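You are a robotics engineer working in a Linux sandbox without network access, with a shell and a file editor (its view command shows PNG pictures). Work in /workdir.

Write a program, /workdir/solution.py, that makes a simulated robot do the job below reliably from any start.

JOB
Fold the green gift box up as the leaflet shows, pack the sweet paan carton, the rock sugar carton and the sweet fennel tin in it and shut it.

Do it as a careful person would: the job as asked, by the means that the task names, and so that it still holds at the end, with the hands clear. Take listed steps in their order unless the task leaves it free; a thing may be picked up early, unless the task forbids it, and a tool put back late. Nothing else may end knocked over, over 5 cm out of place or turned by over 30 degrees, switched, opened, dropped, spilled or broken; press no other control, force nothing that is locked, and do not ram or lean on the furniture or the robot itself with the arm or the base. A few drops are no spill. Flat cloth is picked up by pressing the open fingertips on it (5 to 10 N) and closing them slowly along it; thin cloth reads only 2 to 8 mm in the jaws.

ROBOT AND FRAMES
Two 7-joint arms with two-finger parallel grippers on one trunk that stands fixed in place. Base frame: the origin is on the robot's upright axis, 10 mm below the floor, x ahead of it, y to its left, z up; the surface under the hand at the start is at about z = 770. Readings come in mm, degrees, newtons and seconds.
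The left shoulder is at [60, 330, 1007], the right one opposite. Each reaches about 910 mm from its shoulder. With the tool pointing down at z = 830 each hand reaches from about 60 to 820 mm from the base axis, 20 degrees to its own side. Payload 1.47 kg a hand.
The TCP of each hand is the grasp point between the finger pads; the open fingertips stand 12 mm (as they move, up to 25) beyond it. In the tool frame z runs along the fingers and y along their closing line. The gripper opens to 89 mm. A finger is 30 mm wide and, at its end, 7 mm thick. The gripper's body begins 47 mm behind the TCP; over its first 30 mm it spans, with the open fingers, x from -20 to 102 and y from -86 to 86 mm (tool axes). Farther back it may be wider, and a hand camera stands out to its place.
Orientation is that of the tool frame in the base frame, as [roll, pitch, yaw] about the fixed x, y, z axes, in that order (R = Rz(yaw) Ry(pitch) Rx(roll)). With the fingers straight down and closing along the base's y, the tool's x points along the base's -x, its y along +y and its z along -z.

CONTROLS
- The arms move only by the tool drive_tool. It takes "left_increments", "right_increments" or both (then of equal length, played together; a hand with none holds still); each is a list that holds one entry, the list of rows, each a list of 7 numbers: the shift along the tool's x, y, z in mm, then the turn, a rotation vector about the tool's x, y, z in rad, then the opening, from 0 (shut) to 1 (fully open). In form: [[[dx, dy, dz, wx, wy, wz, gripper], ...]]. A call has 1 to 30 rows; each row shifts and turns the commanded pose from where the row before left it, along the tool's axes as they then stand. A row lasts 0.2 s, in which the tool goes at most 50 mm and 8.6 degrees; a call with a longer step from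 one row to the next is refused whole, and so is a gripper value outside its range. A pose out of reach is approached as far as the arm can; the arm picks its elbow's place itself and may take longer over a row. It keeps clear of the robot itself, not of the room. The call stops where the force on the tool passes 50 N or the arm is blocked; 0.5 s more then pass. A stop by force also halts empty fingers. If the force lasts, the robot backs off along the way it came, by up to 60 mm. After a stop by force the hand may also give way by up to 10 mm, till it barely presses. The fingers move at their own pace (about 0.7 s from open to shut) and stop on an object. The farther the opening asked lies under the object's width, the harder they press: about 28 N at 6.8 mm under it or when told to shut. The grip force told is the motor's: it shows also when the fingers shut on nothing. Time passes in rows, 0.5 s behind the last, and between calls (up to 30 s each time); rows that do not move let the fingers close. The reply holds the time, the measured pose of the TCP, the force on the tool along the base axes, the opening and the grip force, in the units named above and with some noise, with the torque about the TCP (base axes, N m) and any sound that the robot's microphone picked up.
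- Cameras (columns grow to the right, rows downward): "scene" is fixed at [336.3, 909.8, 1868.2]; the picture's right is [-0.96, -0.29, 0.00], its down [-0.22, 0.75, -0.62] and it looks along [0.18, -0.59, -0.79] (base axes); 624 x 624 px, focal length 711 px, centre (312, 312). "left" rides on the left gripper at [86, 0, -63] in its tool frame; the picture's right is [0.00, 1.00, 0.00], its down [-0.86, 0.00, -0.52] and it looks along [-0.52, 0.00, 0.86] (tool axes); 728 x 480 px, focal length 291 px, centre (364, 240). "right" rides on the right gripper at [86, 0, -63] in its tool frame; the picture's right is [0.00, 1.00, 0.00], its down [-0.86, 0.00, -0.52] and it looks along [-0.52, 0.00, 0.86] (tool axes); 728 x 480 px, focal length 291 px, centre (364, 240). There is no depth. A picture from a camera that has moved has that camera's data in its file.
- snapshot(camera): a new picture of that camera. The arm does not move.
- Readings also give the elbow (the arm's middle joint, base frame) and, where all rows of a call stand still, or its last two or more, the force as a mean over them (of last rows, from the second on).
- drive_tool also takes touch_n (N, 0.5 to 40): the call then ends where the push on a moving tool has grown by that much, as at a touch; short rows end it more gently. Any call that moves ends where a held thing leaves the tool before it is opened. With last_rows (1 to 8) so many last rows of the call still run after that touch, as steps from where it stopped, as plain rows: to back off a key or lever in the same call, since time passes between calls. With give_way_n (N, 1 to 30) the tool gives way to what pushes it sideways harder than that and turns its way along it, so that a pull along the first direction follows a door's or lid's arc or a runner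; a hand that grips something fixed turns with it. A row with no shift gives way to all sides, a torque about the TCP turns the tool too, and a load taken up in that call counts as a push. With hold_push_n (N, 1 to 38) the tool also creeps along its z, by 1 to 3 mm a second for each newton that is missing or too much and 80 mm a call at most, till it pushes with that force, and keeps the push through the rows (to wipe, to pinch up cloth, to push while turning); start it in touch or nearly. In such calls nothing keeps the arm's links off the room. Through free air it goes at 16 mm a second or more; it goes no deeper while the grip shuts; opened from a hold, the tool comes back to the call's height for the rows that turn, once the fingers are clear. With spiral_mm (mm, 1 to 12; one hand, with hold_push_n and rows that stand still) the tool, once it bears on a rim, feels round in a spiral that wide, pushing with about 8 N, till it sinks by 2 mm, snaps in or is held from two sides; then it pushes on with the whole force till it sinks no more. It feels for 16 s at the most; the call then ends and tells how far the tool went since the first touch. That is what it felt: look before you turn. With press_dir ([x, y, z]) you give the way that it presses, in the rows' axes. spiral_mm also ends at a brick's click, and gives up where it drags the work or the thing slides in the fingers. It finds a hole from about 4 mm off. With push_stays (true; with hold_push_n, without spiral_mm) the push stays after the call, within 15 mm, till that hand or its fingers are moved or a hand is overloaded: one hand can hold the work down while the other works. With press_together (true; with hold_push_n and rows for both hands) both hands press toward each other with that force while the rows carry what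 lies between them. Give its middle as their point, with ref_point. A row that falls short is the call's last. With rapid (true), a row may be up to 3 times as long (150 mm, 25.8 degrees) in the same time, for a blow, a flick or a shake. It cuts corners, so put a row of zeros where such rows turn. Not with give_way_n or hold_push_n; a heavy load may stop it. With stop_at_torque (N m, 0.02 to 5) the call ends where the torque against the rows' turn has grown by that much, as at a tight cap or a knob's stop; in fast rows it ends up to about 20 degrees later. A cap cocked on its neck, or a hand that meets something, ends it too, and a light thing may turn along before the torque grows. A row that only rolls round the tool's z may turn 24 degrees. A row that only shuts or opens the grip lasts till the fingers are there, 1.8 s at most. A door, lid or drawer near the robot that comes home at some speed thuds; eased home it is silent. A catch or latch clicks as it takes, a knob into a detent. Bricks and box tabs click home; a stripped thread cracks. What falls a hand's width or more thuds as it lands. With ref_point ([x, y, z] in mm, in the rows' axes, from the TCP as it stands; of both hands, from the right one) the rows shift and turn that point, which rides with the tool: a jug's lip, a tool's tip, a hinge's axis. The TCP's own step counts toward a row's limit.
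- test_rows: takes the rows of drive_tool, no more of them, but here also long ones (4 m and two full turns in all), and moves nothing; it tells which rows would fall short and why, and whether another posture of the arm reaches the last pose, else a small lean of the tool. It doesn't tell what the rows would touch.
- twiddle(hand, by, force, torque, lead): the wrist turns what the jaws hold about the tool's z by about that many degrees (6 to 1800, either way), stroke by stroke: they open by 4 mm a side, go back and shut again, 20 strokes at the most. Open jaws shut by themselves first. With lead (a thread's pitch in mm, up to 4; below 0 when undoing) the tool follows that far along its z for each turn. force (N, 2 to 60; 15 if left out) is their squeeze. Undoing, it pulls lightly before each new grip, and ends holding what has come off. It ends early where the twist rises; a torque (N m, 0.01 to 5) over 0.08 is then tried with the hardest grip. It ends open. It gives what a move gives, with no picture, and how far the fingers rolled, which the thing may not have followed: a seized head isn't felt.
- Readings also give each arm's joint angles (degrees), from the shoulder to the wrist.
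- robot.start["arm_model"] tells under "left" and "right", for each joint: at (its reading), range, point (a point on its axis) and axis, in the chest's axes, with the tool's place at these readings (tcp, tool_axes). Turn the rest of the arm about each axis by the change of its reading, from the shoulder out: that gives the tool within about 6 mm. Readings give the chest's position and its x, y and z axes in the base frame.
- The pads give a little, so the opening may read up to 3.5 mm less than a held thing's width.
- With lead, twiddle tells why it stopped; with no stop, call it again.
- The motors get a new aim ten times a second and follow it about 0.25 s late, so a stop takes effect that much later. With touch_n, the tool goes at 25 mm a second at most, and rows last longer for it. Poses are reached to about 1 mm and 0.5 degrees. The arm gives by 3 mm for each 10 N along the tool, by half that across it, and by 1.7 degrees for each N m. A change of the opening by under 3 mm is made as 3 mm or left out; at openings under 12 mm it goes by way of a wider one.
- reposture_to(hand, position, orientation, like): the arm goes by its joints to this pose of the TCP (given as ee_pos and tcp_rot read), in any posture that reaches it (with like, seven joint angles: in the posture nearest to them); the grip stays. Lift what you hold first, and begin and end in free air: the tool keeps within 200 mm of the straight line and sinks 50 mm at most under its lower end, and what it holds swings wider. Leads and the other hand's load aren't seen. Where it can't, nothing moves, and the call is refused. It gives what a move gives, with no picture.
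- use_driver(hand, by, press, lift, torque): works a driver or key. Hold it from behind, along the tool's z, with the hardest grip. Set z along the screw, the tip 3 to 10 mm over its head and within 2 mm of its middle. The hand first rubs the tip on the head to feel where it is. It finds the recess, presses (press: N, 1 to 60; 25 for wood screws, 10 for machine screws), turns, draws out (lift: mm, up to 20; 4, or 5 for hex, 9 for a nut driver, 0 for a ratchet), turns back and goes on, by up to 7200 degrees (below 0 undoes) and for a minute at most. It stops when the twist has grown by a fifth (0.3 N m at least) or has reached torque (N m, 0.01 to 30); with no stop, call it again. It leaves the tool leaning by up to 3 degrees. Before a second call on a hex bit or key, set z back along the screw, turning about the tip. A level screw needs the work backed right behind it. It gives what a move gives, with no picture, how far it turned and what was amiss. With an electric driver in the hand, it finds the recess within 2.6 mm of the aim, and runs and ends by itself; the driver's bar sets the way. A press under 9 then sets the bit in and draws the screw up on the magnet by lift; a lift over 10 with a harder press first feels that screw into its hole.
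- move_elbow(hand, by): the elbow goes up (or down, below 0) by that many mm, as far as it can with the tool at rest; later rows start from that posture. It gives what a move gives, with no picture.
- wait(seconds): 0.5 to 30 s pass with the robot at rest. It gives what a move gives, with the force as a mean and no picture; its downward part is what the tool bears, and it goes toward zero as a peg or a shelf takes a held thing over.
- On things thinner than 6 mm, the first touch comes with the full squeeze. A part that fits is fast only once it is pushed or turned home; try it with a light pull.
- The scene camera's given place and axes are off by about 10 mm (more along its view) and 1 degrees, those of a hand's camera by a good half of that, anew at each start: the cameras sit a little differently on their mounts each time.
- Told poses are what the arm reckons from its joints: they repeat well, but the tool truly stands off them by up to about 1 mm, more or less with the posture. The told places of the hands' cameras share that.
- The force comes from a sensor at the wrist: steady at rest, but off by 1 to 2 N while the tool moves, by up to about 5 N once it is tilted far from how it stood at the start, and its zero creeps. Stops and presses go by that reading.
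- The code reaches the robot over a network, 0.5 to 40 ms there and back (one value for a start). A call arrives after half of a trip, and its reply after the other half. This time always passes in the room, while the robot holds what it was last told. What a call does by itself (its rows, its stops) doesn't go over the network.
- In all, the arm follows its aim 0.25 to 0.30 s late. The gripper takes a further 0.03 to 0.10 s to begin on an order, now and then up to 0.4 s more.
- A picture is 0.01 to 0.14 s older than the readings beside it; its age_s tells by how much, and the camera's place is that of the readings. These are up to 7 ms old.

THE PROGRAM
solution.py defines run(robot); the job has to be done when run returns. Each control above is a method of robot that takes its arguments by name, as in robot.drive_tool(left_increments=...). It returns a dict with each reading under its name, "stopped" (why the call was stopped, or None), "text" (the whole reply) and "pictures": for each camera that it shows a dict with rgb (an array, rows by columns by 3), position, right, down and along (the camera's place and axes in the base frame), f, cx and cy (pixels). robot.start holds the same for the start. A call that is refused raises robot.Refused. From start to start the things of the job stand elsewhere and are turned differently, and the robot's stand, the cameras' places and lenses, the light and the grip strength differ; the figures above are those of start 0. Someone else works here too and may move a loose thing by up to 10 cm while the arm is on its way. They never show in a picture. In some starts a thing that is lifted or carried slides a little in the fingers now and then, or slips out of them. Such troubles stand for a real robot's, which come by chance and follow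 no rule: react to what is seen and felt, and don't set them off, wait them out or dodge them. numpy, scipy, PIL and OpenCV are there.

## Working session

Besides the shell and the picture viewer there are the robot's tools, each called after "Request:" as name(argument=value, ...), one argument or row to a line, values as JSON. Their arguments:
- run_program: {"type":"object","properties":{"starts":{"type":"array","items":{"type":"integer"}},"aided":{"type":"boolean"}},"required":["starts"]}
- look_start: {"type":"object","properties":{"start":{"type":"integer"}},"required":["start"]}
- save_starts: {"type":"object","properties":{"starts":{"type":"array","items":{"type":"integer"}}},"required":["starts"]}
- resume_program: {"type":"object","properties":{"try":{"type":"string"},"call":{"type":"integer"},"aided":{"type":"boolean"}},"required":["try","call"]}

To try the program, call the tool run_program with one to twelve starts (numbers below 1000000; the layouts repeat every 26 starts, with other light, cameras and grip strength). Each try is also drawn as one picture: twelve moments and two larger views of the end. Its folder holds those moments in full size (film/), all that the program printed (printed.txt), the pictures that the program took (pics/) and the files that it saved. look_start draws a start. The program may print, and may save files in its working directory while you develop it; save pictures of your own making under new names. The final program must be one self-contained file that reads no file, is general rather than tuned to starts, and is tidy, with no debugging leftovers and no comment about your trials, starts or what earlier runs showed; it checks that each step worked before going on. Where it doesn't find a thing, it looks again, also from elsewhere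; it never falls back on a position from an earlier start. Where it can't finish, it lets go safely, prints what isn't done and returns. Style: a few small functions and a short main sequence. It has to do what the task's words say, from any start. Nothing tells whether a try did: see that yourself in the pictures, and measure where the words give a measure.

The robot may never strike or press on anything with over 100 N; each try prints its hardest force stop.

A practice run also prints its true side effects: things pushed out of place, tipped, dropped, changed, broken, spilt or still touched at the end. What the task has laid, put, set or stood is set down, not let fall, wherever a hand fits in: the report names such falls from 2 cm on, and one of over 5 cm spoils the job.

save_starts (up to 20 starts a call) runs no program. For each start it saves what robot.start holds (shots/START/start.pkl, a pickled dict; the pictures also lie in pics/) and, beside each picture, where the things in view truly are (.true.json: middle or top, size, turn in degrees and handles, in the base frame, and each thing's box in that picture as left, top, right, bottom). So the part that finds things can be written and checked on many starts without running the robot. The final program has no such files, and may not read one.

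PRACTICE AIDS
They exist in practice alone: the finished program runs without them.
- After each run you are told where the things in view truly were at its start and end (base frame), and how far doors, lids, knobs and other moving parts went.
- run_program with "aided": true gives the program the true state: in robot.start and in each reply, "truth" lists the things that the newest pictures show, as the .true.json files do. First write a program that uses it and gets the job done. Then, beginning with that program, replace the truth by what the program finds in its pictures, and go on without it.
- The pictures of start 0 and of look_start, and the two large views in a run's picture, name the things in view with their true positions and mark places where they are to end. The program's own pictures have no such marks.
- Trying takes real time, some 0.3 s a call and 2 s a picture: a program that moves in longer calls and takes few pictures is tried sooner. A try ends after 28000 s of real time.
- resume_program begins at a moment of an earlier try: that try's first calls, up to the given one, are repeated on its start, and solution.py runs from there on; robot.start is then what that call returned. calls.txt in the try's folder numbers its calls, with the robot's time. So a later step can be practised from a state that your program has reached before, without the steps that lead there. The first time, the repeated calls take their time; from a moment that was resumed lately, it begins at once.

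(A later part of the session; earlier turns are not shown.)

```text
truly, at the end (base frame, mm): green gift box middle [481.0, 147.0, 753.0], turned 10.0 degrees; green gift box inside top [481.0, 149.0, 755.0], turned 10.0 degrees; green gift box wall top middle [493.0, 80.0, 803.0], turned to 86.7 degrees (shut 90.0, open 0.0); green gift box front wall middle [493.0, 77.0, 778.0], turned to 89.4 degrees (shut 90.0, open 0.0); green gift box inner wall middle [492.0, 84.0, 779.0], turned to 92.5 degrees (shut 90.0, open 0.0); green gift box lid flap middle [491.0, 88.0, 778.0], turned to 86.8 degrees (shut 90.0, open 0.0); green gift box back wall middle [469.0, 219.0, 778.0], turned to 88.6 degrees (shut 90.0, open 0.0); green gift box right front ear middle [545.0, 89.0, 778.0], turned to 89.6 degrees (shut 90.0, open 0.0); sweets board middle [548.0, -119.0, 756.0], turned 152.0 degrees; green gift box lid middle [480.0, 153.0, 800.0], turned to 93.2 degrees (shut 90.0, open 0.0); green gift box left lid wing middle [405.0, 138.0, 782.0], turned to 91.0 degrees (shut 90.0, open 0.0); green gift box left side middle [401.0, 134.0, 778.0], turned to 89.4 degrees (shut 90.0, open 0.0); green gift box right lid wing middle [557.0, 164.0, 782.0], turned to 87.8 degrees (shut 90.0, open 0.0); green gift box right side middle [562.0, 161.0, 778.0], turned to 89.4 degrees (shut 90.0, open 0.0); steel cup of fennel seeds middle [810.0, -53.0, 772.0], turned -88.0 degrees; fresh betel leaf middle [727.0, 649.0, 757.0], its own corners [[705.0, 592.0, 756.0], [762.0, 600.0, 757.0], [728.0, 715.0, 756.0], [725.0, 714.0, 756.0]], 100% lying open
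truly, parts that move: green gift box left side turns from 90 (shut) to 0 (open) degrees: -0 at the start, -0 to 149.1 on the way, 89.4 at the end; green gift box left front ear turns from 90 (shut) to 0 (open) degrees: -0 at the start, -37.3 to 166.3 on the way, 89.6 at the end; green gift box front wall turns from 90 (shut) to 0 (open) degrees: -0 at the start, -0 to 90.6 on the way, 89.4 at the end; green gift box wall top turns from 90 (shut) to 0 (open) degrees: -0 at the start, -0 to 91.9 on the way, 86.7 at the end; green gift box left back ear turns from 90 (shut) to 0 (open) degrees: 0 at the start, -37.3 to 171.7 on the way, 89.9 at the end; green gift box inner wall turns from 90 (shut) to 0 (open) degrees: 0 at the start, 0 to 121.7 on the way, 92.5 at the end; green gift box back wall turns from 90 (shut) to 0 (open) degrees: -0 at the start, -0.4 to 90.5 on the way, 88.6 at the end; green gift box right side turns from 90 (shut) to 0 (open) degrees: -0 at the start, -0 to 146.1 on the way, 89.4 at the end
The gift box is folded, packed and shut.

start 39: the program ran to its end; ended at 604 s after 323 calls; force stops 0; side effects: none; picture: runs/055_start39/film.png
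truly, at the start (base frame, mm): green gift box middle [560.0, 256.0, 771.0], turned -68.0 degrees; sweet paan carton middle [412.0, -57.0, 788.0], turned 81.0 degrees; green gift box inside top [562.0, 256.0, 772.0], turned -68.0 degrees; rock sugar carton middle [490.0, -85.0, 787.0], turned 81.0 degrees; sweet fennel tin middle [497.0, 24.0, 787.0], turned 81.0 degrees; sweets board middle [457.0, -29.0, 773.0], turned 81.0 degrees; green gift box inner wall middle [420.0, 198.0, 771.0], turned to 0.0 degrees (shut 90.0, open 0.0); green gift box wall top middle [445.0, 209.0, 771.0], turned to -0.0 degrees (shut 90.0, open 0.0); green gift box front wall middle [471.0, 219.0, 771.0], turned to -0.0 degrees (shut 90.0, open 0.0); green gift box left front ear middle [430.0, 317.0, 771.0], turned to -0.0 degrees (shut 90.0, open 0.0); green gift box right front ear middle [510.0, 121.0, 771.0], turned to -0.0 degrees (shut 90.0, open 0.0); green gift box left side middle [520.0, 354.0, 771.0], turned to -0.0 degrees (shut 90.0, open 0.0); green gift box right side middle [600.0, 157.0, 771.0], turned to -0.0 degrees (shut 90.0, open 0.0); green gift box back wall middle [649.0, 292.0, 771.0], turned to -0.0 degrees (shut 90.0, open 0.0); green gift box left back ear middle [609.0, 390.0, 771.0], turned to 0.0 degrees (shut 90.0, open 0.0); green gift box right back ear middle [689.0, 194.0, 771.0], turned to 0.0 degrees (shut 90.0, open 0.0)
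truly, at the end (base frame, mm): green gift box inside top [415.0, 201.0, 772.0], turned 10.0 degrees; green gift box wall top middle [427.0, 132.0, 820.0], turned to 86.4 degrees (shut 90.0, open 0.0); green gift box front wall middle [428.0, 128.0, 795.0], turned to 89.4 degrees (shut 90.0, open 0.0); green gift box inner wall middle [427.0, 135.0, 796.0], turned to 92.7 degrees (shut 90.0, open 0.0); green gift box lid flap middle [426.0, 139.0, 796.0], turned to 87.3 degrees (shut 90.0, open 0.0); sweets board middle [457.0, -29.0, 773.0], turned 81.0 degrees; green gift box back wall middle [402.0, 270.0, 795.0], turned to 89.1 degrees (shut 90.0, open 0.0); green gift box lid middle [414.0, 205.0, 818.0], turned to 92.7 degrees (shut 90.0, open 0.0); green gift box left lid wing middle [339.0, 189.0, 799.0], turned to 90.2 degrees (shut 90.0, open 0.0); green gift box left side middle [335.0, 185.0, 795.0], turned to 89.4 degrees (shut 90.0, open 0.0); green gift box right lid wing middle [491.0, 216.0, 799.0], turned to 88.3 degrees (shut 90.0, open 0.0); green gift box right side middle [496.0, 214.0, 795.0], turned to 89.4 degrees (shut 90.0, open 0.0); fresh betel leaf middle [651.0, 685.0, 774.0], its own corners [[631.0, 626.0, 773.0], [688.0, 637.0, 774.0], [649.0, 750.0, 773.0], [646.0, 749.0, 774.0]], 100% lying open; steel cup of fennel seeds middle [762.0, -14.0, 789.0], turned -86.0 degrees; fresh betel leaf middle [729.0, 652.0, 774.0], its own corners [[688.0, 688.0, 775.0], [678.0, 637.0, 775.0], [736.0, 626.0, 774.0], [746.0, 674.0, 774.0]], 100% lying open
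truly, parts that move: green gift box inner wall turns from 90 (shut) to 0 (open) degrees: 0 at the start, 0 to 122.1 on the way, 92.7 at the end; green gift box wall top turns from 90 (shut) to 0 (open) degrees: -0 at the start, -0 to 91.9 on the way, 86.4 at the end; green gift box front wall turns from 90 (shut) to 0 (open) degrees: -0 at the start, -0 to 90.6 on the way, 89.4 at the end; green gift box left front ear turns from 90 (shut) to 0 (open) degrees: -0 at the start, -41.8 to 170.2 on the way, 89.6 at the end; green gift box right front ear turns from 90 (shut) to 0 (open) degrees: -0 at the start, -34 to 169.2 on the way, 89.6 at the end; green gift box left side turns from 90 (shut) to 0 (open) degrees: -0 at the start, -0 to 150.2 on the way, 89.4 at the end; green gift box right side turns from 90 (shut) to 0 (open) degrees: -0 at the start, -0 to 148.3 on the way, 89.4 at the end; green gift box back wall turns from 90 (shut) to 0 (open) degrees: -0 at the start, -0.8 to 90.5 on the way, 89.1 at the end
The gift box is folded, packed and shut.

start 41: the program ran to its end; ended at 662 s after 347 calls; force stops 0; side effects: none; picture: runs/055_start41/film.png
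truly, at the start (base frame, mm): green gift box middle [566.0, 304.0, 757.0], turned -173.0 degrees; sweet paan carton middle [496.0, -298.0, 774.0], turned 121.0 degrees; green gift box inside top [566.0, 302.0, 759.0], turned -173.0 degrees; rock sugar carton middle [574.0, -269.0, 774.0], turned 121.0 degrees; sweet fennel tin middle [510.0, -182.0, 774.0], turned 121.0 degrees; sweets board middle [512.0, -248.0, 760.0], turned 121.0 degrees; green gift box right back ear middle [472.0, 196.0, 757.0], turned to 0.0 degrees (shut 90.0, open 0.0); green gift box right lid wing middle [494.0, 104.0, 757.0], turned to 0.0 degrees (shut 90.0, open 0.0); green gift box right side middle [461.0, 291.0, 757.0], turned to -0.0 degrees (shut 90.0, open 0.0); green gift box lid middle [589.0, 118.0, 757.0], turned to 0.0 degrees (shut 90.0, open 0.0); green gift box back wall middle [578.0, 209.0, 757.0], turned to -0.0 degrees (shut 90.0, open 0.0); green gift box lid flap middle [599.0, 32.0, 757.0], turned to 0.0 degrees (shut 90.0, open 0.0); green gift box right front ear middle [449.0, 388.0, 757.0], turned to -0.0 degrees (shut 90.0, open 0.0); green gift box left lid wing middle [684.0, 127.0, 757.0], turned to 0.0 degrees (shut 90.0, open 0.0)
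truly, at the end (base frame, mm): green gift box middle [481.0, 147.0, 757.0], turned 10.0 degrees; green gift box inside top [480.0, 149.0, 759.0], turned 10.0 degrees; green gift box wall top middle [493.0, 80.0, 806.0], turned to 90.5 degrees (shut 90.0, open 0.0); green gift box front wall middle [493.0, 76.0, 782.0], turned to 89.4 degrees (shut 90.0, open 0.0); green gift box inner wall middle [492.0, 83.0, 782.0], turned to 88.7 degrees (shut 90.0, open 0.0); green gift box lid flap middle [491.0, 88.0, 781.0], turned to 85.2 degrees (shut 90.0, open 0.0); green gift box back wall middle [468.0, 219.0, 782.0], turned to 87.6 degrees (shut 90.0, open 0.0); green gift box right front ear middle [544.0, 89.0, 782.0], turned to 89.6 degrees (shut 90.0, open 0.0); green gift box lid middle [479.0, 154.0, 804.0], turned to 94.5 degrees (shut 90.0, open 0.0); green gift box left lid wing middle [404.0, 138.0, 785.0], turned to 89.7 degrees (shut 90.0, open 0.0); green gift box left side middle [400.0, 133.0, 782.0], turned to 89.6 degrees (shut 90.0, open 0.0); green gift box right lid wing middle [556.0, 165.0, 785.0], turned to 88.9 degrees (shut 90.0, open 0.0); green gift box right side middle [561.0, 161.0, 782.0], turned to 89.7 degrees (shut 90.0, open 0.0); sweets board middle [512.0, -248.0, 760.0], turned 121.0 degrees; steel cup of fennel seeds middle [804.0, -81.0, 776.0], turned -88.0 degrees; fresh betel leaf middle [725.0, 622.0, 760.0], its own corners [[703.0, 565.0, 760.0], [760.0, 572.0, 760.0], [727.0, 687.0, 760.0], [724.0, 687.0, 760.0]], 100% lying open
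truly, parts that move: green gift box right back ear turns from 90 (shut) to 0 (open) degrees: 0 at the start, -34.1 to 167.8 on the way, 89.5 at the end; green gift box right lid wing turns from 90 (shut) to 0 (open) degrees: 0 at the start, 0 to 160.6 on the way, 88.9 at the end; green gift box right side turns from 90 (shut) to 0 (open) degrees: -0 at the start, -0 to 148.3 on the way, 89.7 at the end; green gift box lid turns from 90 (shut) to 0 (open) degrees: 0 at the start, -0.5 to 94.5 on the way, 94.5 at the end; green gift box back wall turns from 90 (shut) to 0 (open) degrees: -0 at the start, -0.4 to 90.5 on the way, 87.6 at the end; green gift box lid flap turns from 90 (shut) to 0 (open) degrees: 0 at the start, 0 to 101.1 on the way, 85.2 at the end; green gift box right front ear turns from 90 (shut) to 0 (open) degrees: -0 at the start, -34.2 to 168.9 on the way, 89.6 at the end; green gift box left lid wing turns from 90 (shut) to 0 (open) degrees: 0 at the start, 0 to 161.6 on the way, 89.7 at the end
The gift box is folded, packed and shut.

start 44: the program ran to its end; ended at 588 s after 319 calls; force stops 0; side effects: none; picture: runs/055_start44/film.png
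truly, at the start (base frame, mm): green gift box middle [543.0, 226.0, 761.0], turned 56.0 degrees; sweet paan carton middle [581.0, -12.0, 778.0], turned -11.0 degrees; green gift box inside top [542.0, 227.0, 762.0], turned 56.0 degrees; rock sugar carton middle [550.0, -89.0, 777.0], turned -11.0 degrees; sweet fennel tin middle [658.0, -101.0, 777.0], turned -11.0 degrees; green gift box back wall middle [463.0, 280.0, 761.0], turned to -0.0 degrees (shut 90.0, open 0.0); green gift box lid middle [388.0, 331.0, 761.0], turned to -0.0 degrees (shut 90.0, open 0.0); green gift box right lid wing middle [439.0, 412.0, 761.0], turned to 0.0 degrees (shut 90.0, open 0.0); green gift box right back ear middle [523.0, 368.0, 761.0], turned to 0.0 degrees (shut 90.0, open 0.0); green gift box left lid wing middle [332.0, 254.0, 761.0], turned to 0.0 degrees (shut 90.0, open 0.0); green gift box left back ear middle [405.0, 192.0, 761.0], turned to 0.0 degrees (shut 90.0, open 0.0); green gift box lid flap middle [317.0, 380.0, 761.0], turned to -0.0 degrees (shut 90.0, open 0.0); green gift box right side middle [603.0, 314.0, 761.0], turned to -0.0 degrees (shut 90.0, open 0.0); green gift box left side middle [484.0, 138.0, 761.0], turned to 0.0 degrees (shut 90.0, open 0.0); sweets board middle [607.0, -58.0, 763.0], turned -11.0 degrees; green gift box front wall middle [623.0, 172.0, 761.0], turned to -0.0 degrees (shut 90.0, open 0.0)
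truly, at the end (base frame, mm): green gift box inside top [475.0, 149.0, 762.0], turned 10.0 degrees; green gift box wall top middle [488.0, 80.0, 810.0], turned to 87.0 degrees (shut 90.0, open 0.0); green gift box front wall middle [489.0, 76.0, 786.0], turned to 89.4 degrees (shut 90.0, open 0.0); green gift box inner wall middle [487.0, 83.0, 786.0], turned to 92.1 degrees (shut 90.0, open 0.0); green gift box lid flap middle [487.0, 88.0, 786.0], turned to 86.2 degrees (shut 90.0, open 0.0); green gift box back wall middle [463.0, 218.0, 786.0], turned to 88.1 degrees (shut 90.0, open 0.0); green gift box right front ear middle [540.0, 89.0, 786.0], turned to 89.6 degrees (shut 90.0, open 0.0); green gift box lid middle [475.0, 153.0, 808.0], turned to 93.6 degrees (shut 90.0, open 0.0); green gift box left lid wing middle [399.0, 137.0, 789.0], turned to 89.8 degrees (shut 90.0, open 0.0); sweets board middle [607.0, -58.0, 763.0], turned -11.0 degrees; green gift box left side middle [395.0, 132.0, 786.0], turned to 89.5 degrees (shut 90.0, open 0.0); green gift box right lid wing middle [551.0, 165.0, 789.0], turned to 88.4 degrees (shut 90.0, open 0.0); green gift box right side middle [556.0, 162.0, 786.0], turned to 89.4 degrees (shut 90.0, open 0.0); steel cup of fennel seeds middle [827.0, -34.0, 779.0], turned -87.0 degrees
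truly, parts that move: green gift box back wall turns from 90 (shut) to 0 (open) degrees: -0 at the start, -0.5 to 90.5 on the way, 88.1 at the end; green gift box lid turns from 90 (shut) to 0 (open) degrees: -0 at the start, -0.5 to 93.6 on the way, 93.6 at the end; green gift box right lid wing turns from 90 (shut) to 0 (open) degrees: 0 at the start, 0 to 159.8 on the way, 88.4 at the end; green gift box right back ear turns from 90 (shut) to 0 (open) degrees: 0 at the start, -27.9 to 170.9 on the way, 89.4 at the end; green gift box left lid wing turns from 90 (shut) to 0 (open) degrees: 0 at the start, 0 to 162 on the way, 89.8 at the end; green gift box left back ear turns from 90 (shut) to 0 (open) degrees: 0 at the start, -30.8 to 172 on the way, 90.3 at the end; green gift box lid flap turns from 90 (shut) to 0 (open) degrees: -0 at the start, -0 to 104.7 on the way, 86.2 at the end; green gift box right side turns from 90 (shut) to 0 (open) degrees: -0 at the start, -0 to 146.7 on the way, 89.4 at the end
The gift box is folded, packed and shut.

start 45: the program ran to its end; ended at 620 s after 323 calls; force stops 0; side effects: none; picture: runs/055_start45/film.png
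truly, at the start (base frame, mm): green gift box middle [640.0, 165.0, 761.0], turned 41.0 degrees; sweet paan carton middle [504.0, -178.0, 778.0], turned -7.0 degrees; green gift box inside top [639.0, 166.0, 763.0], turned 41.0 degrees; rock sugar carton middle [479.0, -257.0, 778.0], turned -7.0 degrees; sweet fennel tin middle [587.0, -260.0, 778.0], turned -7.0 degrees; green gift box left lid wing middle [443.0, 246.0, 761.0], turned to 0.0 degrees (shut 90.0, open 0.0); green gift box left back ear middle [497.0, 168.0, 761.0], turned to 0.0 degrees (shut 90.0, open 0.0); green gift box left side middle [560.0, 95.0, 761.0], turned to -0.0 degrees (shut 90.0, open 0.0); sweets board middle [534.0, -222.0, 764.0], turned -7.0 degrees; green gift box lid middle [517.0, 306.0, 761.0], turned to 0.0 degrees (shut 90.0, open 0.0); green gift box back wall middle [577.0, 238.0, 761.0], turned to -0.0 degrees (shut 90.0, open 0.0); green gift box lid flap middle [461.0, 371.0, 761.0], turned to 0.0 degrees (shut 90.0, open 0.0); green gift box left front ear middle [624.0, 22.0, 761.0], turned to -0.0 degrees (shut 90.0, open 0.0)
truly, at the end (base frame, mm): green gift box middle [479.0, 147.0, 761.0], turned 10.0 degrees; green gift box inside top [479.0, 149.0, 763.0], turned 10.0 degrees; green gift box wall top middle [491.0, 79.0, 810.0], turned to 87.4 degrees (shut 90.0, open 0.0); green gift box front wall middle [491.0, 76.0, 786.0], turned to 89.4 degrees (shut 90.0, open 0.0); green gift box inner wall middle [490.0, 83.0, 786.0], turned to 91.8 degrees (shut 90.0, open 0.0); green gift box lid flap middle [489.0, 88.0, 785.0], turned to 85.1 degrees (shut 90.0, open 0.0); green gift box back wall middle [467.0, 219.0, 786.0], turned to 87.6 degrees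 (shut 90.0, open 0.0); green gift box right front ear middle [542.0, 88.0, 786.0], turned to 89.6 degrees (shut 90.0, open 0.0); green gift box lid middle [478.0, 154.0, 808.0], turned to 94.6 degrees (shut 90.0, open 0.0); green gift box left lid wing middle [402.0, 139.0, 789.0], turned to 90.4 degrees (shut 90.0, open 0.0); green gift box left side middle [399.0, 133.0, 786.0], turned to 89.6 degrees (shut 90.0, open 0.0); green gift box right lid wing middle [555.0, 165.0, 789.0], turned to 88.8 degrees (shut 90.0, open 0.0); green gift box right side middle [560.0, 161.0, 786.0], turned to 89.6 degrees (shut 90.0, open 0.0); sweets board middle [534.0, -222.0, 764.0], turned -7.0 degrees; steel cup of fennel seeds middle [818.0, -135.0, 780.0], turned -90.0 degrees; fresh betel leaf middle [764.0, 570.0, 764.0], its own corners [[739.0, 513.0, 764.0], [797.0, 519.0, 764.0], [768.0, 635.0, 764.0], [764.0, 635.0, 764.0]], 100% lying open
truly, parts that move: green gift box left lid wing turns from 90 (shut) to 0 (open) degrees: 0 at the start, 0 to 162.7 on the way, 90.4 at the end; green gift box left back ear turns from 90 (shut) to 0 (open) degrees: 0 at the start, -38.2 to 167.4 on the way, 90.2 at the end; green gift box left side turns from 90 (shut) to 0 (open) degrees: -0 at the start, -0 to 149.3 on the way, 89.6 at the end; green gift box lid turns from 90 (shut) to 0 (open) degrees: 0 at the start, -0.3 to 94.6 on the way, 94.6 at the end; green gift box back wall turns from 90 (shut) to 0 (open) degrees: -0 at the start, -0.7 to 90.5 on the way, 87.6 at the end; green gift box lid flap turns from 90 (shut) to 0 (open) degrees: 0 at the start, 0 to 102.2 on the way, 85.1 at the end; green gift box left front ear turns from 90 (shut) to 0 (open) degrees: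 -0 at the start, -38.3 to 167.7 on the way, 89.6 at the end; green gift box right lid wing turns from 90 (shut) to 0 (open) degrees: 0 at the start, 0 to 160.4 on the way, 88.8 at the end
The gift box is folded, packed and shut.
```

```bash
cd /workdir; ./sm 55 | grep -v "fold_front.*held thing left" | cut -c1-250
```

```text
##### 055_start30
fold_front 307s press l[523.7 205.2 817.3] F[1.8 0.4 4.9] top:90
pack low 489s SEE sweet paan 0.11 [548.1 -78. 773.2] 189.1 err[-63.9 3.] 0.1 |
    tucked F[-0.3 2.7 5.] flap:100 lid:66;    in F[-3.3 4.1 10.] flap:101 lid:78;    home F[0.6 0.4 3.] Bwall:89 flap:87 lid:93
##### 055_start31
fold_back  !! ['left hand out of reach, approached as far as the arm can: row 10 (row 10: joint 3, 7 at its end (1 is at the shoulder); short by 10.0 mm and 2.0 degrees)'] 349.9 [-
fold_back Stopped: the box can't be taken to its place. Not done: fold back, fold wings and flap, set upright, pack, shut
fold_back  !! ['left hand out of reach, approached as far as the arm can: row 1 (row 1: joint 3, 7 at its end (1 is at the shoulder); short by 19.0 mm and 0.0 degrees)'] 352.0 [-0.
##### 055_start33
pack match 0.48 15 457s SEE sweet fenn 1.00 [377.4 -147.9 767.8] 341.0 err[-2.6 -0.9] -61.0 |
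pack match 0.48 15 486s SEE sweet fenn 1.00 [377.5 -147.6 767.8] 343.2 err[-2.5 -0.6] -58.8 |
pack low 491s SEE rock sugar 0.00 [453. -67.4 767.8] 311.7 err[-1. 64.6] 89.7 |
pack match 0.48 15 501s SEE sweet fenn 1.00 [377.4 -147.9 767.8] 340.3 err[-2.6 -0.9] -61.7 |
    tucked F[0.8 3.3 3.9] flap:104 lid:67;    in F[-2.1 5. 11.5] flap:102 lid:78;    home F[1. 1.4 4.] Bwall:89 flap:88 lid:92
##### 055_start34
    tucked F[-0.5 2.9 2.3] flap:106 lid:65;    in F[-4.5 4.6 11.6] flap:104 lid:75;    home F[0.2 0.5 1.4] Bwall:89 flap:87 lid:93
##### 055_start38
    tucked F[-0.7 3.3 2.4] flap:105 lid:67;    in F[-3.5 4.9 9.4] flap:102 lid:77;    home F[-1.1 1.6 2.6] Bwall:89 flap:88 lid:93
##### 055_start39
    tucked F[-1.1 3. 5.4] flap:102 lid:65;    in F[-3. 4.1 8.5] flap:100 lid:79;    home F[-0.3 1.2 2.7] Bwall:89 flap:88 lid:92
##### 055_start41
    tucked F[-2.1 2.4 5.] flap:101 lid:66;    in F[-2.8 3.9 7.] flap:99 lid:79;    home F[-1. 0.2 1.4] Bwall:88 flap:85 lid:94
##### 055_start42
fold_front 314s press l[525.4 213.8 803.7] F[0.6 1.3 5.2] Fwall:89 [463, 185, 754] y115 t0 top:91
pack match 0.53 15 488s SEE sweet fenn 1.00 [508.5 -8.7 759.2] 337.2 err[-2.5 0.3] -61.8 |
pack match 0.53 15 518s SEE sweet fenn 1.00 [508.6 -9. 759.2] 338.7 err[-2.4 -0.] -60.3 |
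pack match 0.54 15 552s SEE sweet fenn 1.00 [508.5 -8.9 759.2] 340.0 err[-2.5 0.1] -59.0 |
    tucked F[-1.2 3.5 3.] flap:104 lid:67;    in F[-4. 5.5 9.2] flap:101 lid:78;    home F[-0.7 1.4 2.] Bwall:89 flap:86 lid:94
##### 055_start44
    tucked F[-0.9 2.1 3.5] flap:105 lid:67;    in F[-3.7 4.4 10.5] flap:101 lid:78;    home F[0. -0.1 3.7] Bwall:89 flap:87 lid:93
##### 055_start45
pack match 0.59 15 465s SEE rock sugar 0.83 [476.1 -257.3 767.9] 265.6 err[-2.9 -0.3] -87.4 |
pack match 0.59 15 499s SEE rock sugar 0.86 [476.4 -257.2 767.9] 265.4 err[-2.6 -0.2] -87.6 |
pack low 504s SEE rock sugar 0.00 [476.4 -257.2 767.9] 265.4 err[-35.6 -57.2] 89.4 |
    tucked F[-1.2 2.6 5.1] Bwall:89 flap:102 lid:65;    in F[-3.2 3.9 9.4] Bwall:90 lid:77;    home F[-0.1 0.7 2.4] Bwall:89 flap:87 lid:93
```

```bash
cd /workdir && ls && wc -l dev/*.py && cat mk
```

```text
dev
keep
lg
mk
old
pics
runs
shots
sm
solution.py
start0
tmp
     1 dev/arms.py
   160 dev/base.py
   115 dev/bench.py
    56 dev/dbg.py
    11 dev/exp.py
   284 dev/eye.py
     9 dev/eye_truth.py
   562 dev/job.py
   223 dev/lib.py
    28 dev/main.py
    12 dev/t1.py
    13 dev/t10.py
    28 dev/t11.py
    25 dev/t12.py
    27 dev/t13.py
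    16 dev/t14.py
    19 dev/t15.py
    18 dev/t16.py
    22 dev/t17.py
    25 dev/t18.py
    25 dev/t18_ok.py
    18 dev/t19.py
    21 dev/t2.py
    26 dev/t20.py
    25 dev/t21.py
    19 dev/t22.py
    19 dev/t22_ok.py
    25 dev/t23.py
    25 dev/t23_ok.py
    34 dev/t3.py
    21 dev/t4.py
    22 dev/t5.py
    19 dev/t6.py
    20 dev/t7.py
    29 dev/t8.py
    19 dev/t9.py
  2021 total
#!/usr/bin/env python3
"""./mk : debug build; ./mk RUN STEP : build to resume RUN at STEP (prints call); ./mk final"""
import sys,pickle,glob,re,os
os.chdir('/workdir'); a=sys.argv[1:]; rd=lambda *n:''.join(open(f'dev/{k}.py').read() for k in n)
if a==['final']:
    s=''.join(l for l in rd('lib','eye','bench','job','main').splitlines(True) if not l.rstrip().endswith('#D'))
else:
    res=None
    if a:
        n,_,k=a[0].partition(':'); d=glob.glob(f'runs/{int(n):03d}_start{k or "*"}')[0]; f=open(glob.glob(d+'/**/states.pkl',recursive=True)[0],'rb')
        while (st:=pickle.load(f))[0]!=a[1]: pass
        steps=re.search(r'STEPS = \((.*?)\)',rd('main'),re.S)[1].replace(',',' ').split()
        res=(steps.index(a[1]) if a[1] in steps else 0,pickle.dumps(st).hex())
        print(d,'call',max(int(l.split()[0]) for l in open(d+'/calls.txt') if l.split()[0].isdigit() and float(l.split()[1])<=st[1]+.01))
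    s=rd('lib','arms','dbg')+f'RESUME={res!r}\n'+rd('eye','bench','job','main',*a[2:])
open('solution.py','w').write(s); os.system('python3 tmp/lint.py')
```

```bash
cd /workdir && mkdir -p keep/055 && cp dev/*.py keep/055/ && cat dev/lib.py dev/bench.py dev/main.py
```

```text
"""Folds the gift box, packs the three sweets in it and shuts it."""
from collections import namedtuple

import cv2
import numpy as np
from scipy.ndimage import map_coordinates
from scipy.optimize import least_squares, minimize
from scipy.spatial.transform import Rotation

UP = np.array([0.0, 0.0, 1.0])
FULL = 88.9        # widest opening of the jaws
THICK = 5.7        # a finger's thickness at its end
WRIST = 247.0      # from the TCP back to the wrist
TABLE = 770.0      # the table's rough height, till it is felt


class Trouble(Exception):
    """A step didn't work and can't be put right."""


# ---------------------------------------------------------------- geometry

def vec(*values):
    return np.array(values, float)


def unit(v):
    return np.asarray(v, float) / np.linalg.norm(v)


def sin(degrees):
    return np.sin(np.radians(degrees))


def cos(degrees):
    return np.cos(np.radians(degrees))


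def wrap(degrees, period=360):
    return (degrees + period / 2) % period - period / 2


def toward(azimuth):
    return vec(cos(azimuth), sin(azimuth), 0)


def azimuth_of(v):
    return np.degrees(np.arctan2(v[1], v[0]))


def turn(axis, degrees):
    return Rotation.from_rotvec(np.radians(degrees) * np.asarray(axis, float)).as_matrix()


def tool(camera, lean=0, to=0):
    """Fingers down, the camera at one azimuth, the wrist leaning to another."""
    return turn(toward(to + 90), lean) @ turn(UP, camera) @ np.diag([1.0, -1, -1])


def finger_length(opening):
    """How far the fingertips stand beyond the TCP."""
    return np.sqrt(55 ** 2 - (opening / 2 - 9) ** 2) - 29.9


class Pose(namedtuple("Pose", "place axes opening")):
    def moved(self, shift):
        return self._replace(place=self.place + shift)


def tips_at(point, axes, opening=0):
    """The pose that puts the middle between the fingertips at a point."""
    return Pose(point - axes[:, 2] * finger_length(opening), axes, opening)


def steps(a, b, stride, swing):
    """Poses from a to b, no more than stride (mm) and swing (degrees) apart."""
    spin = Rotation.from_matrix(a.axes.T @ b.axes).as_rotvec(degrees=True)
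    count = max(1, int(np.ceil(max(np.linalg.norm(b.place - a.place) / stride, np.linalg.norm(spin) / swing))))
    return [Pose(a.place + (b.place - a.place) * t, a.axes @ turn(spin, t), a.opening + (b.opening - a.opening) * t)
            for t in np.arange(1, count + 1) / count]


def row(a, b):
    spin = Rotation.from_matrix(a.axes.T @ b.axes).as_rotvec()
    return [float(v) for v in (*a.axes.T @ (b.place - a.place), *spin, np.clip(b.opening / FULL, 0, 1))]


# ---------------------------------------------------------------- the hands

class Hand:
    """One arm: keeps its commanded pose and moves it by position or by force."""

    def __init__(self, robot, name, readings):
        self.robot, self.name, self.readings = robot, name, readings
        self.side = 1 if name == "left" else -1
        self.model = {key: np.array(value, float) for key, value in readings["arm_model"][name].items()}
        self.chest = vec(*readings["chest position"])
        self.shoulder = self.chest + self.model["point"][0]
        self.aim, self.mate, self.clicks = self.pose, None, 0
        self.mount = np.zeros(6)    # how the camera sits off its told place: shift and turn
        self.white = None           # the camera's colour cast

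    def read(self, what):
        return np.array(self.readings[f"{self.name}_{what}"], float)

    @property
    def pose(self):
        axes = Rotation.from_euler("xyz", self.read("tcp_rot"), degrees=True).as_matrix()
        return Pose(self.read("ee_pos"), axes, min(FULL, float(self.read("width"))))

    @property
    def tips(self):
        place, axes, opening = self.pose
        return place + axes[:, 2] * finger_length(opening)

    @property
    def force(self):
        return self.read("ft_force")

    def span(self, *points):
        return max(np.linalg.norm((point - self.shoulder)[:2]) for point in points)

    def kinematics(self, joints):
        """The TCP, the tool's axes and the Jacobian at these joint angles."""
        axes, shift, points, spins = np.eye(3), self.chest, [], []
        for axis, point, change in zip(self.model["axis"], self.model["point"], joints - self.model["at"]):
            points.append(axes @ point + shift)
            spins.append(axes @ axis)
            axes = axes @ turn(unit(axis), change)
            shift = points[-1] - axes @ point
        tcp = axes @ self.model["tcp"] + shift
        return tcp, axes @ self.model["tool_axes"].T, np.hstack([np.cross(spins, tcp - points), spins]).T

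    def posture(self, pose):
        """Joint angles that reach a pose with the elbow up."""
        heading = azimuth_of(pose.place - WRIST * pose.axes[:, 2] - self.shoulder)
        joints = vec(-self.side * heading, 20, 0, 100, 0, 50, self.side * wrap(azimuth_of(pose.axes[:, 0]) - heading))
        for _ in range(25):
            tcp, axes, jacobian = self.kinematics(joints)
            miss = np.r_[(pose.place - tcp) / 300, Rotation.from_matrix(pose.axes @ axes.T).as_rotvec()]
            jacobian[:3] /= 300
            jacobian[:, 2] = 0
            change = np.degrees(jacobian.T @ np.linalg.solve(jacobian @ jacobian.T + 1e-3 * np.eye(6), miss))
            joints += change * 15 / max(15, abs(change).max())
        return joints

    def give(self, force):
        """How far the command has to lead the tool for it to push with this force."""
        levers = self.kinematics(self.read("joint angles"))[2][:3] / 1000
        return levers * vec(2.13, 1.13, 0, 0.76, 0, 2.1, 0) @ levers.T @ force + 0.24 * force

    def sync(self):
        self.aim = self.pose._replace(opening=self.aim.opening)

    def go(self, *poses, stride=35, swing=8, **options):
        """Passes through the poses; tells whether it got to the last."""
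        path = [self.aim]
        for pose in poses:
            path += steps(path[-1], pose, stride, swing)
        for first in range(0, len(path) - 1, 30):
            part = path[first:first + 31]
            rows = [row(a, b) for a, b in zip(part, part[1:])]
            reply = self.robot.drive_tool(**{f"{self.name}_increments": [rows]}, **options)
            self.readings.update(reply)
            self.aim = part[-1]
            self.clicks += reply["text"].count("click")
            remarks(reply)  #D
            if reply["stopped"] or "out of reach" in reply["text"]:
                self.sync()
                if reply["stopped"]:
                    self.mate.sync()
                return False
        return True

    def shift(self, by, **options):
        return self.go(self.aim.moved(by), **options)

    def wait(self, seconds):
        self.go(*[self.aim] * round(5 * seconds - 2))

    def reposture(self, pose):
        self.readings.update(self.robot.reposture_to(
            hand=self.name, position=pose.place.tolist(), like=self.posture(pose).tolist(),
            orientation=Rotation.from_matrix(pose.axes).as_euler("xyz", degrees=True).tolist()))
        self.sync()

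    def press(self, force, tries=7):
        """Advances till the tool pushes with about this force; tells whether it does."""
        goal = self.aim._replace(place=self.pose.place + self.give(force))
        for _ in range(tries):
            self.go(goal, stride=4)
            missing = 1 + self.force @ force / (force @ force)
            if missing < 0.25:
                return True
            goal = self.aim.moved(min(missing, 1) * self.give(force))
            if _ > 1: log('press', self); print(self.read('joint angles'), self.give(force))  #D
        return False

    def ease_off(self, height=80):
        """Takes the push away and rises."""
        slack = self.aim._replace(place=self.pose.place)
        self.go(slack, slack.moved(10 * UP), slack.moved(height * UP))

    def jaws_to(self, opening):
        """Opens or shuts the jaws on the spot; gives the width they come to."""
        self.go(*[self.aim._replace(opening=opening)] * 3)
        return self.pose.opening

    def hover(self, point, camera=15, lean=18, height=210):
        """Goes to where the camera overlooks a point, in the arm's usual posture."""
        pose = tips_at(point + height * UP + (18 - lean) * height / 70 * toward(camera) - 20 * toward(camera),
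                       tool(camera, lean, camera + 180))
        span = (pose.place - WRIST * pose.axes[:, 2] - self.shoulder) * [1, 1, 0]
        pose = pose.moved(unit(span) * np.clip(np.linalg.norm(span), 300, 650) - span)
        if self.aim.axes[:, 0] @ pose.axes[:, 0] > -0.7:
            self.go(pose, pose, pose)
        if abs(self.posture(pose) - self.read("joint angles")).max() > 45:
            print('reposture', self.name, self.read("joint angles"))  #D
            self.reposture(pose)
            self.jaws_to(0)
        if max(np.linalg.norm(self.pose.place - self.aim.place), np.linalg.norm(self.force)) > 2.8: print('DRIFT', self.name, self.pose.place - self.aim.place, self.force)  #D
        self.sync()



# ---------------------------------------------------------------- the work place

# What a step asks of the box's place, as points in the box's frame: where the two wrists go, what has to lie
# over the table, and the rectangles (half width, front, back) that have to keep off the board.
Needs = namedtuple("Needs", "left right borne room")
Spot = namedtuple("Spot", "strain x y yaw room")


class Bench:
    """The two hands and what is known of the things on the table."""

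    def __init__(self, robot):
        readings = dict(robot.start)
        for k, v in pickle.loads(bytes.fromhex(ARMS)).items(): readings.setdefault(k, v)  #D
        self.left, self.right = self.hands = [Hand(robot, name, readings) for name in ("left", "right")]
        self.left.mate, self.right.mate = self.right, self.left
        self.box, self.edge, self.views = Box(), None, []
        self.board = Board("sweets board", TAN, mirrored((100, -80), (100, 80)), 8)
        self.sweets = [Sweet("sweet paan carton", PINK, mirrored((45, -23), (45, 23)), (-40, 2)),
                       Sweet("rock sugar carton", BLUE, mirrored((21, -29), (21, 29)), (30, 33)),
                       Sweet("sweet fennel tin", ORANGE, [27 * toward(a)[:2] for a in range(0, 360, 18)], (30, -22))]

    def stand_by(self, hand, about=None, aside=190):
        about = self.box.centre if about is None else about
        hand.hover(about + vec(20, aside * hand.side, 0))

    def look(self, **expected):
        """Finds the box again, from other places if need be; tells whether it is folded as expected."""
        self.box.state.update(expected)
        about = self.box.point(0, 130 if self.box.on_its_back else 20)
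        for shift, aside in ((0, 190), (70, 240), (-50, 300)):
            for hand in sorted(self.hands, key=lambda hand: hand.side * (hand.tips - about)[1]):
                self.stand_by(hand, about + vec(shift, 0, 0), aside)
            self.views = [View(hand) for hand in self.hands]
            if self.box.locate(self.views):
                return True
        return False

    def check(self, failure, **expected):
        if not self.look(**expected):
            raise Trouble(failure)

    def clearance(self, centres, yaw, room):
        """How far rectangles in the box's frame keep off the board."""
        rim = [self.board.point(x, y)[:2] for x in range(-100, 101, 50) for y in range(-80, 81, 40)]
        x, y = np.moveaxis((rim - centres[..., None, :2]) @ turn(UP, yaw)[:2, :2], -1, 0)
        return np.min([np.max([abs(x) - half, front - y, y - back], 0) for half, front, back in room], (0, -1))

    def best_spot(self, needs, yaws):
        """The box's place and turn that suit a step best."""
        centres, (inward, distance), spots = PLAN[125:275, 125:260].reshape(-1, 2), self.edge, []
        for yaw in yaws:
            left, right, borne = (centres[:, None] + points @ turn(UP, -yaw)[:2, :2] for points in needs[:3])
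            reach = np.linalg.norm(np.hstack([left - self.left.shoulder[:2], right - self.right.shoulder[:2]]), axis=2)
            lacks = [reach.max(1) - 670, 260 - reach.min(1), 4 * (distance + 28 - (borne @ inward[:2]).min(1)),
                     4 * (22 - self.clearance(centres, yaw, needs.room)), self.board.centre[1] + 80 - centres[:, 1]]
            strain = (np.maximum(lacks, 0) ** 2).sum(0) + 0.005 * ((centres - [500, 170]) ** 2).sum(1)
            strain += 2 * abs(wrap(yaw - self.box.yaw)) + 5 * abs(yaw - np.mean(yaws))
            spots.append(Spot(strain.min(), *centres[strain.argmin()], yaw, needs.room))
            SEEN[strain.min()] = np.array(lacks)[:4, strain.argmin()] / [1, 1, 4, 4]  #D
        print('spot', vec(*min(spots)[:4]), SEEN[min(spots).strain])  #D
        return min(spots)


def find_things(bench):
    """Finds the blank, the board and the table's edge."""
    box, board = bench.box, bench.board
    for about in (vec(560, 80, TABLE), vec(640, 160, TABLE), vec(480, 0, TABLE), vec(560, 280, TABLE)):
        for hand in bench.hands:
            hand.hover(about + vec(0, 200 * hand.side, 0), height=280)
        views = [View(hand) for hand in bench.hands]
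        box.state["z"] = TABLE
        if box.search(views) > 0.4 and box.fit(views, {"x": 30, "y": 30, "z": 10, "yaw": 10}, bench.hands) > 0.7:
            board.state["z"] = box.state["z"]
            report(box, views, 1)  #D
            if board.search(views + [View(hand, hand.robot.start["pictures"][hand.name]) for hand in bench.hands]) > 0.5:
                share = board.fit(views, {"x": 20, "y": 20, "yaw": 8})
                report(board, views, share)  #D
                bench.edge = near_edge(views, box.state["z"])
                print('edge', azimuth_of(bench.edge[0]), bench.edge[1])  #D
                return
        for hand in bench.hands:
            hand.mount = np.zeros(6)
    raise Trouble("the flat box or the sweets board isn't to be seen")


def calibrate(bench):
    """Feels the table's height through the blank and learns from its outline how the cameras sit."""
    box, left = bench.box, bench.left
    bench.stand_by(bench.right, aside=330)
    over = tips_at(box.point(0, 40, 20), tool(15))
    left.go(over.moved(60 * UP), over)
    if left.shift(-40 * UP, stride=2, touch_n=4):
        raise Trouble("the table isn't felt where it is seen")
    left.press(-6 * UP)
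    box.state["z"] = left.tips[2] - 3
    log('touch', left); print(thing(left.readings, 'green gift box'))  #D
    left.ease_off()
    for _ in range(3):
        views = []
        for camera in (-75, 15, 105):
            left.hover(box.point(0, 50), camera)
            views.append(View(left))
        bench.stand_by(left)
        bench.stand_by(bench.right, aside=130)
        views.append(View(bench.right))
        box.search(views)
        share = box.fit(views, {"x": 30, "y": 30, "yaw": 10}, bench.hands)
        report(box, views, share); print('mounts', left.mount, bench.right.mount, box.bleed, box.rms)  #D
        if share > 0.85:
            return
        bench.stand_by(bench.right, aside=330)
    raise Trouble("the pictures of the flat box don't agree")


# ---------------------------------------------------------------- the job

STEPS = (find_things, calibrate, turn_lengthwise, fold_first_side, fold_second_side, fold_front, fold_back,
         fold_wings_and_flap, set_upright, pack, shut)


def let_go(bench):
    for hand in bench.hands:
        hand.sync()
        hand.jaws_to(min(FULL, hand.pose.opening + 12))
        hand.shift(max(0, TABLE + 200 - hand.tips[2]) * UP)


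def run(robot):
    bench = Bench(robot)
    for done, step in enumerate(STEPS):
        if RESUME and done < RESUME[0]: continue  #D
        if RESUME and done == RESUME[0]: restore(bench, RESUME[1])  #D
        save(bench, step.__name__)  #D
        try:
            step(bench)
        except (Trouble, robot.Refused) as trouble:
            print(f"Stopped: {trouble}. Not done:", ", ".join(s.__name__.replace("_", " ") for s in STEPS[done:]))
            let_go(bench)
            return
    print("The gift box is folded, packed and shut.")
```

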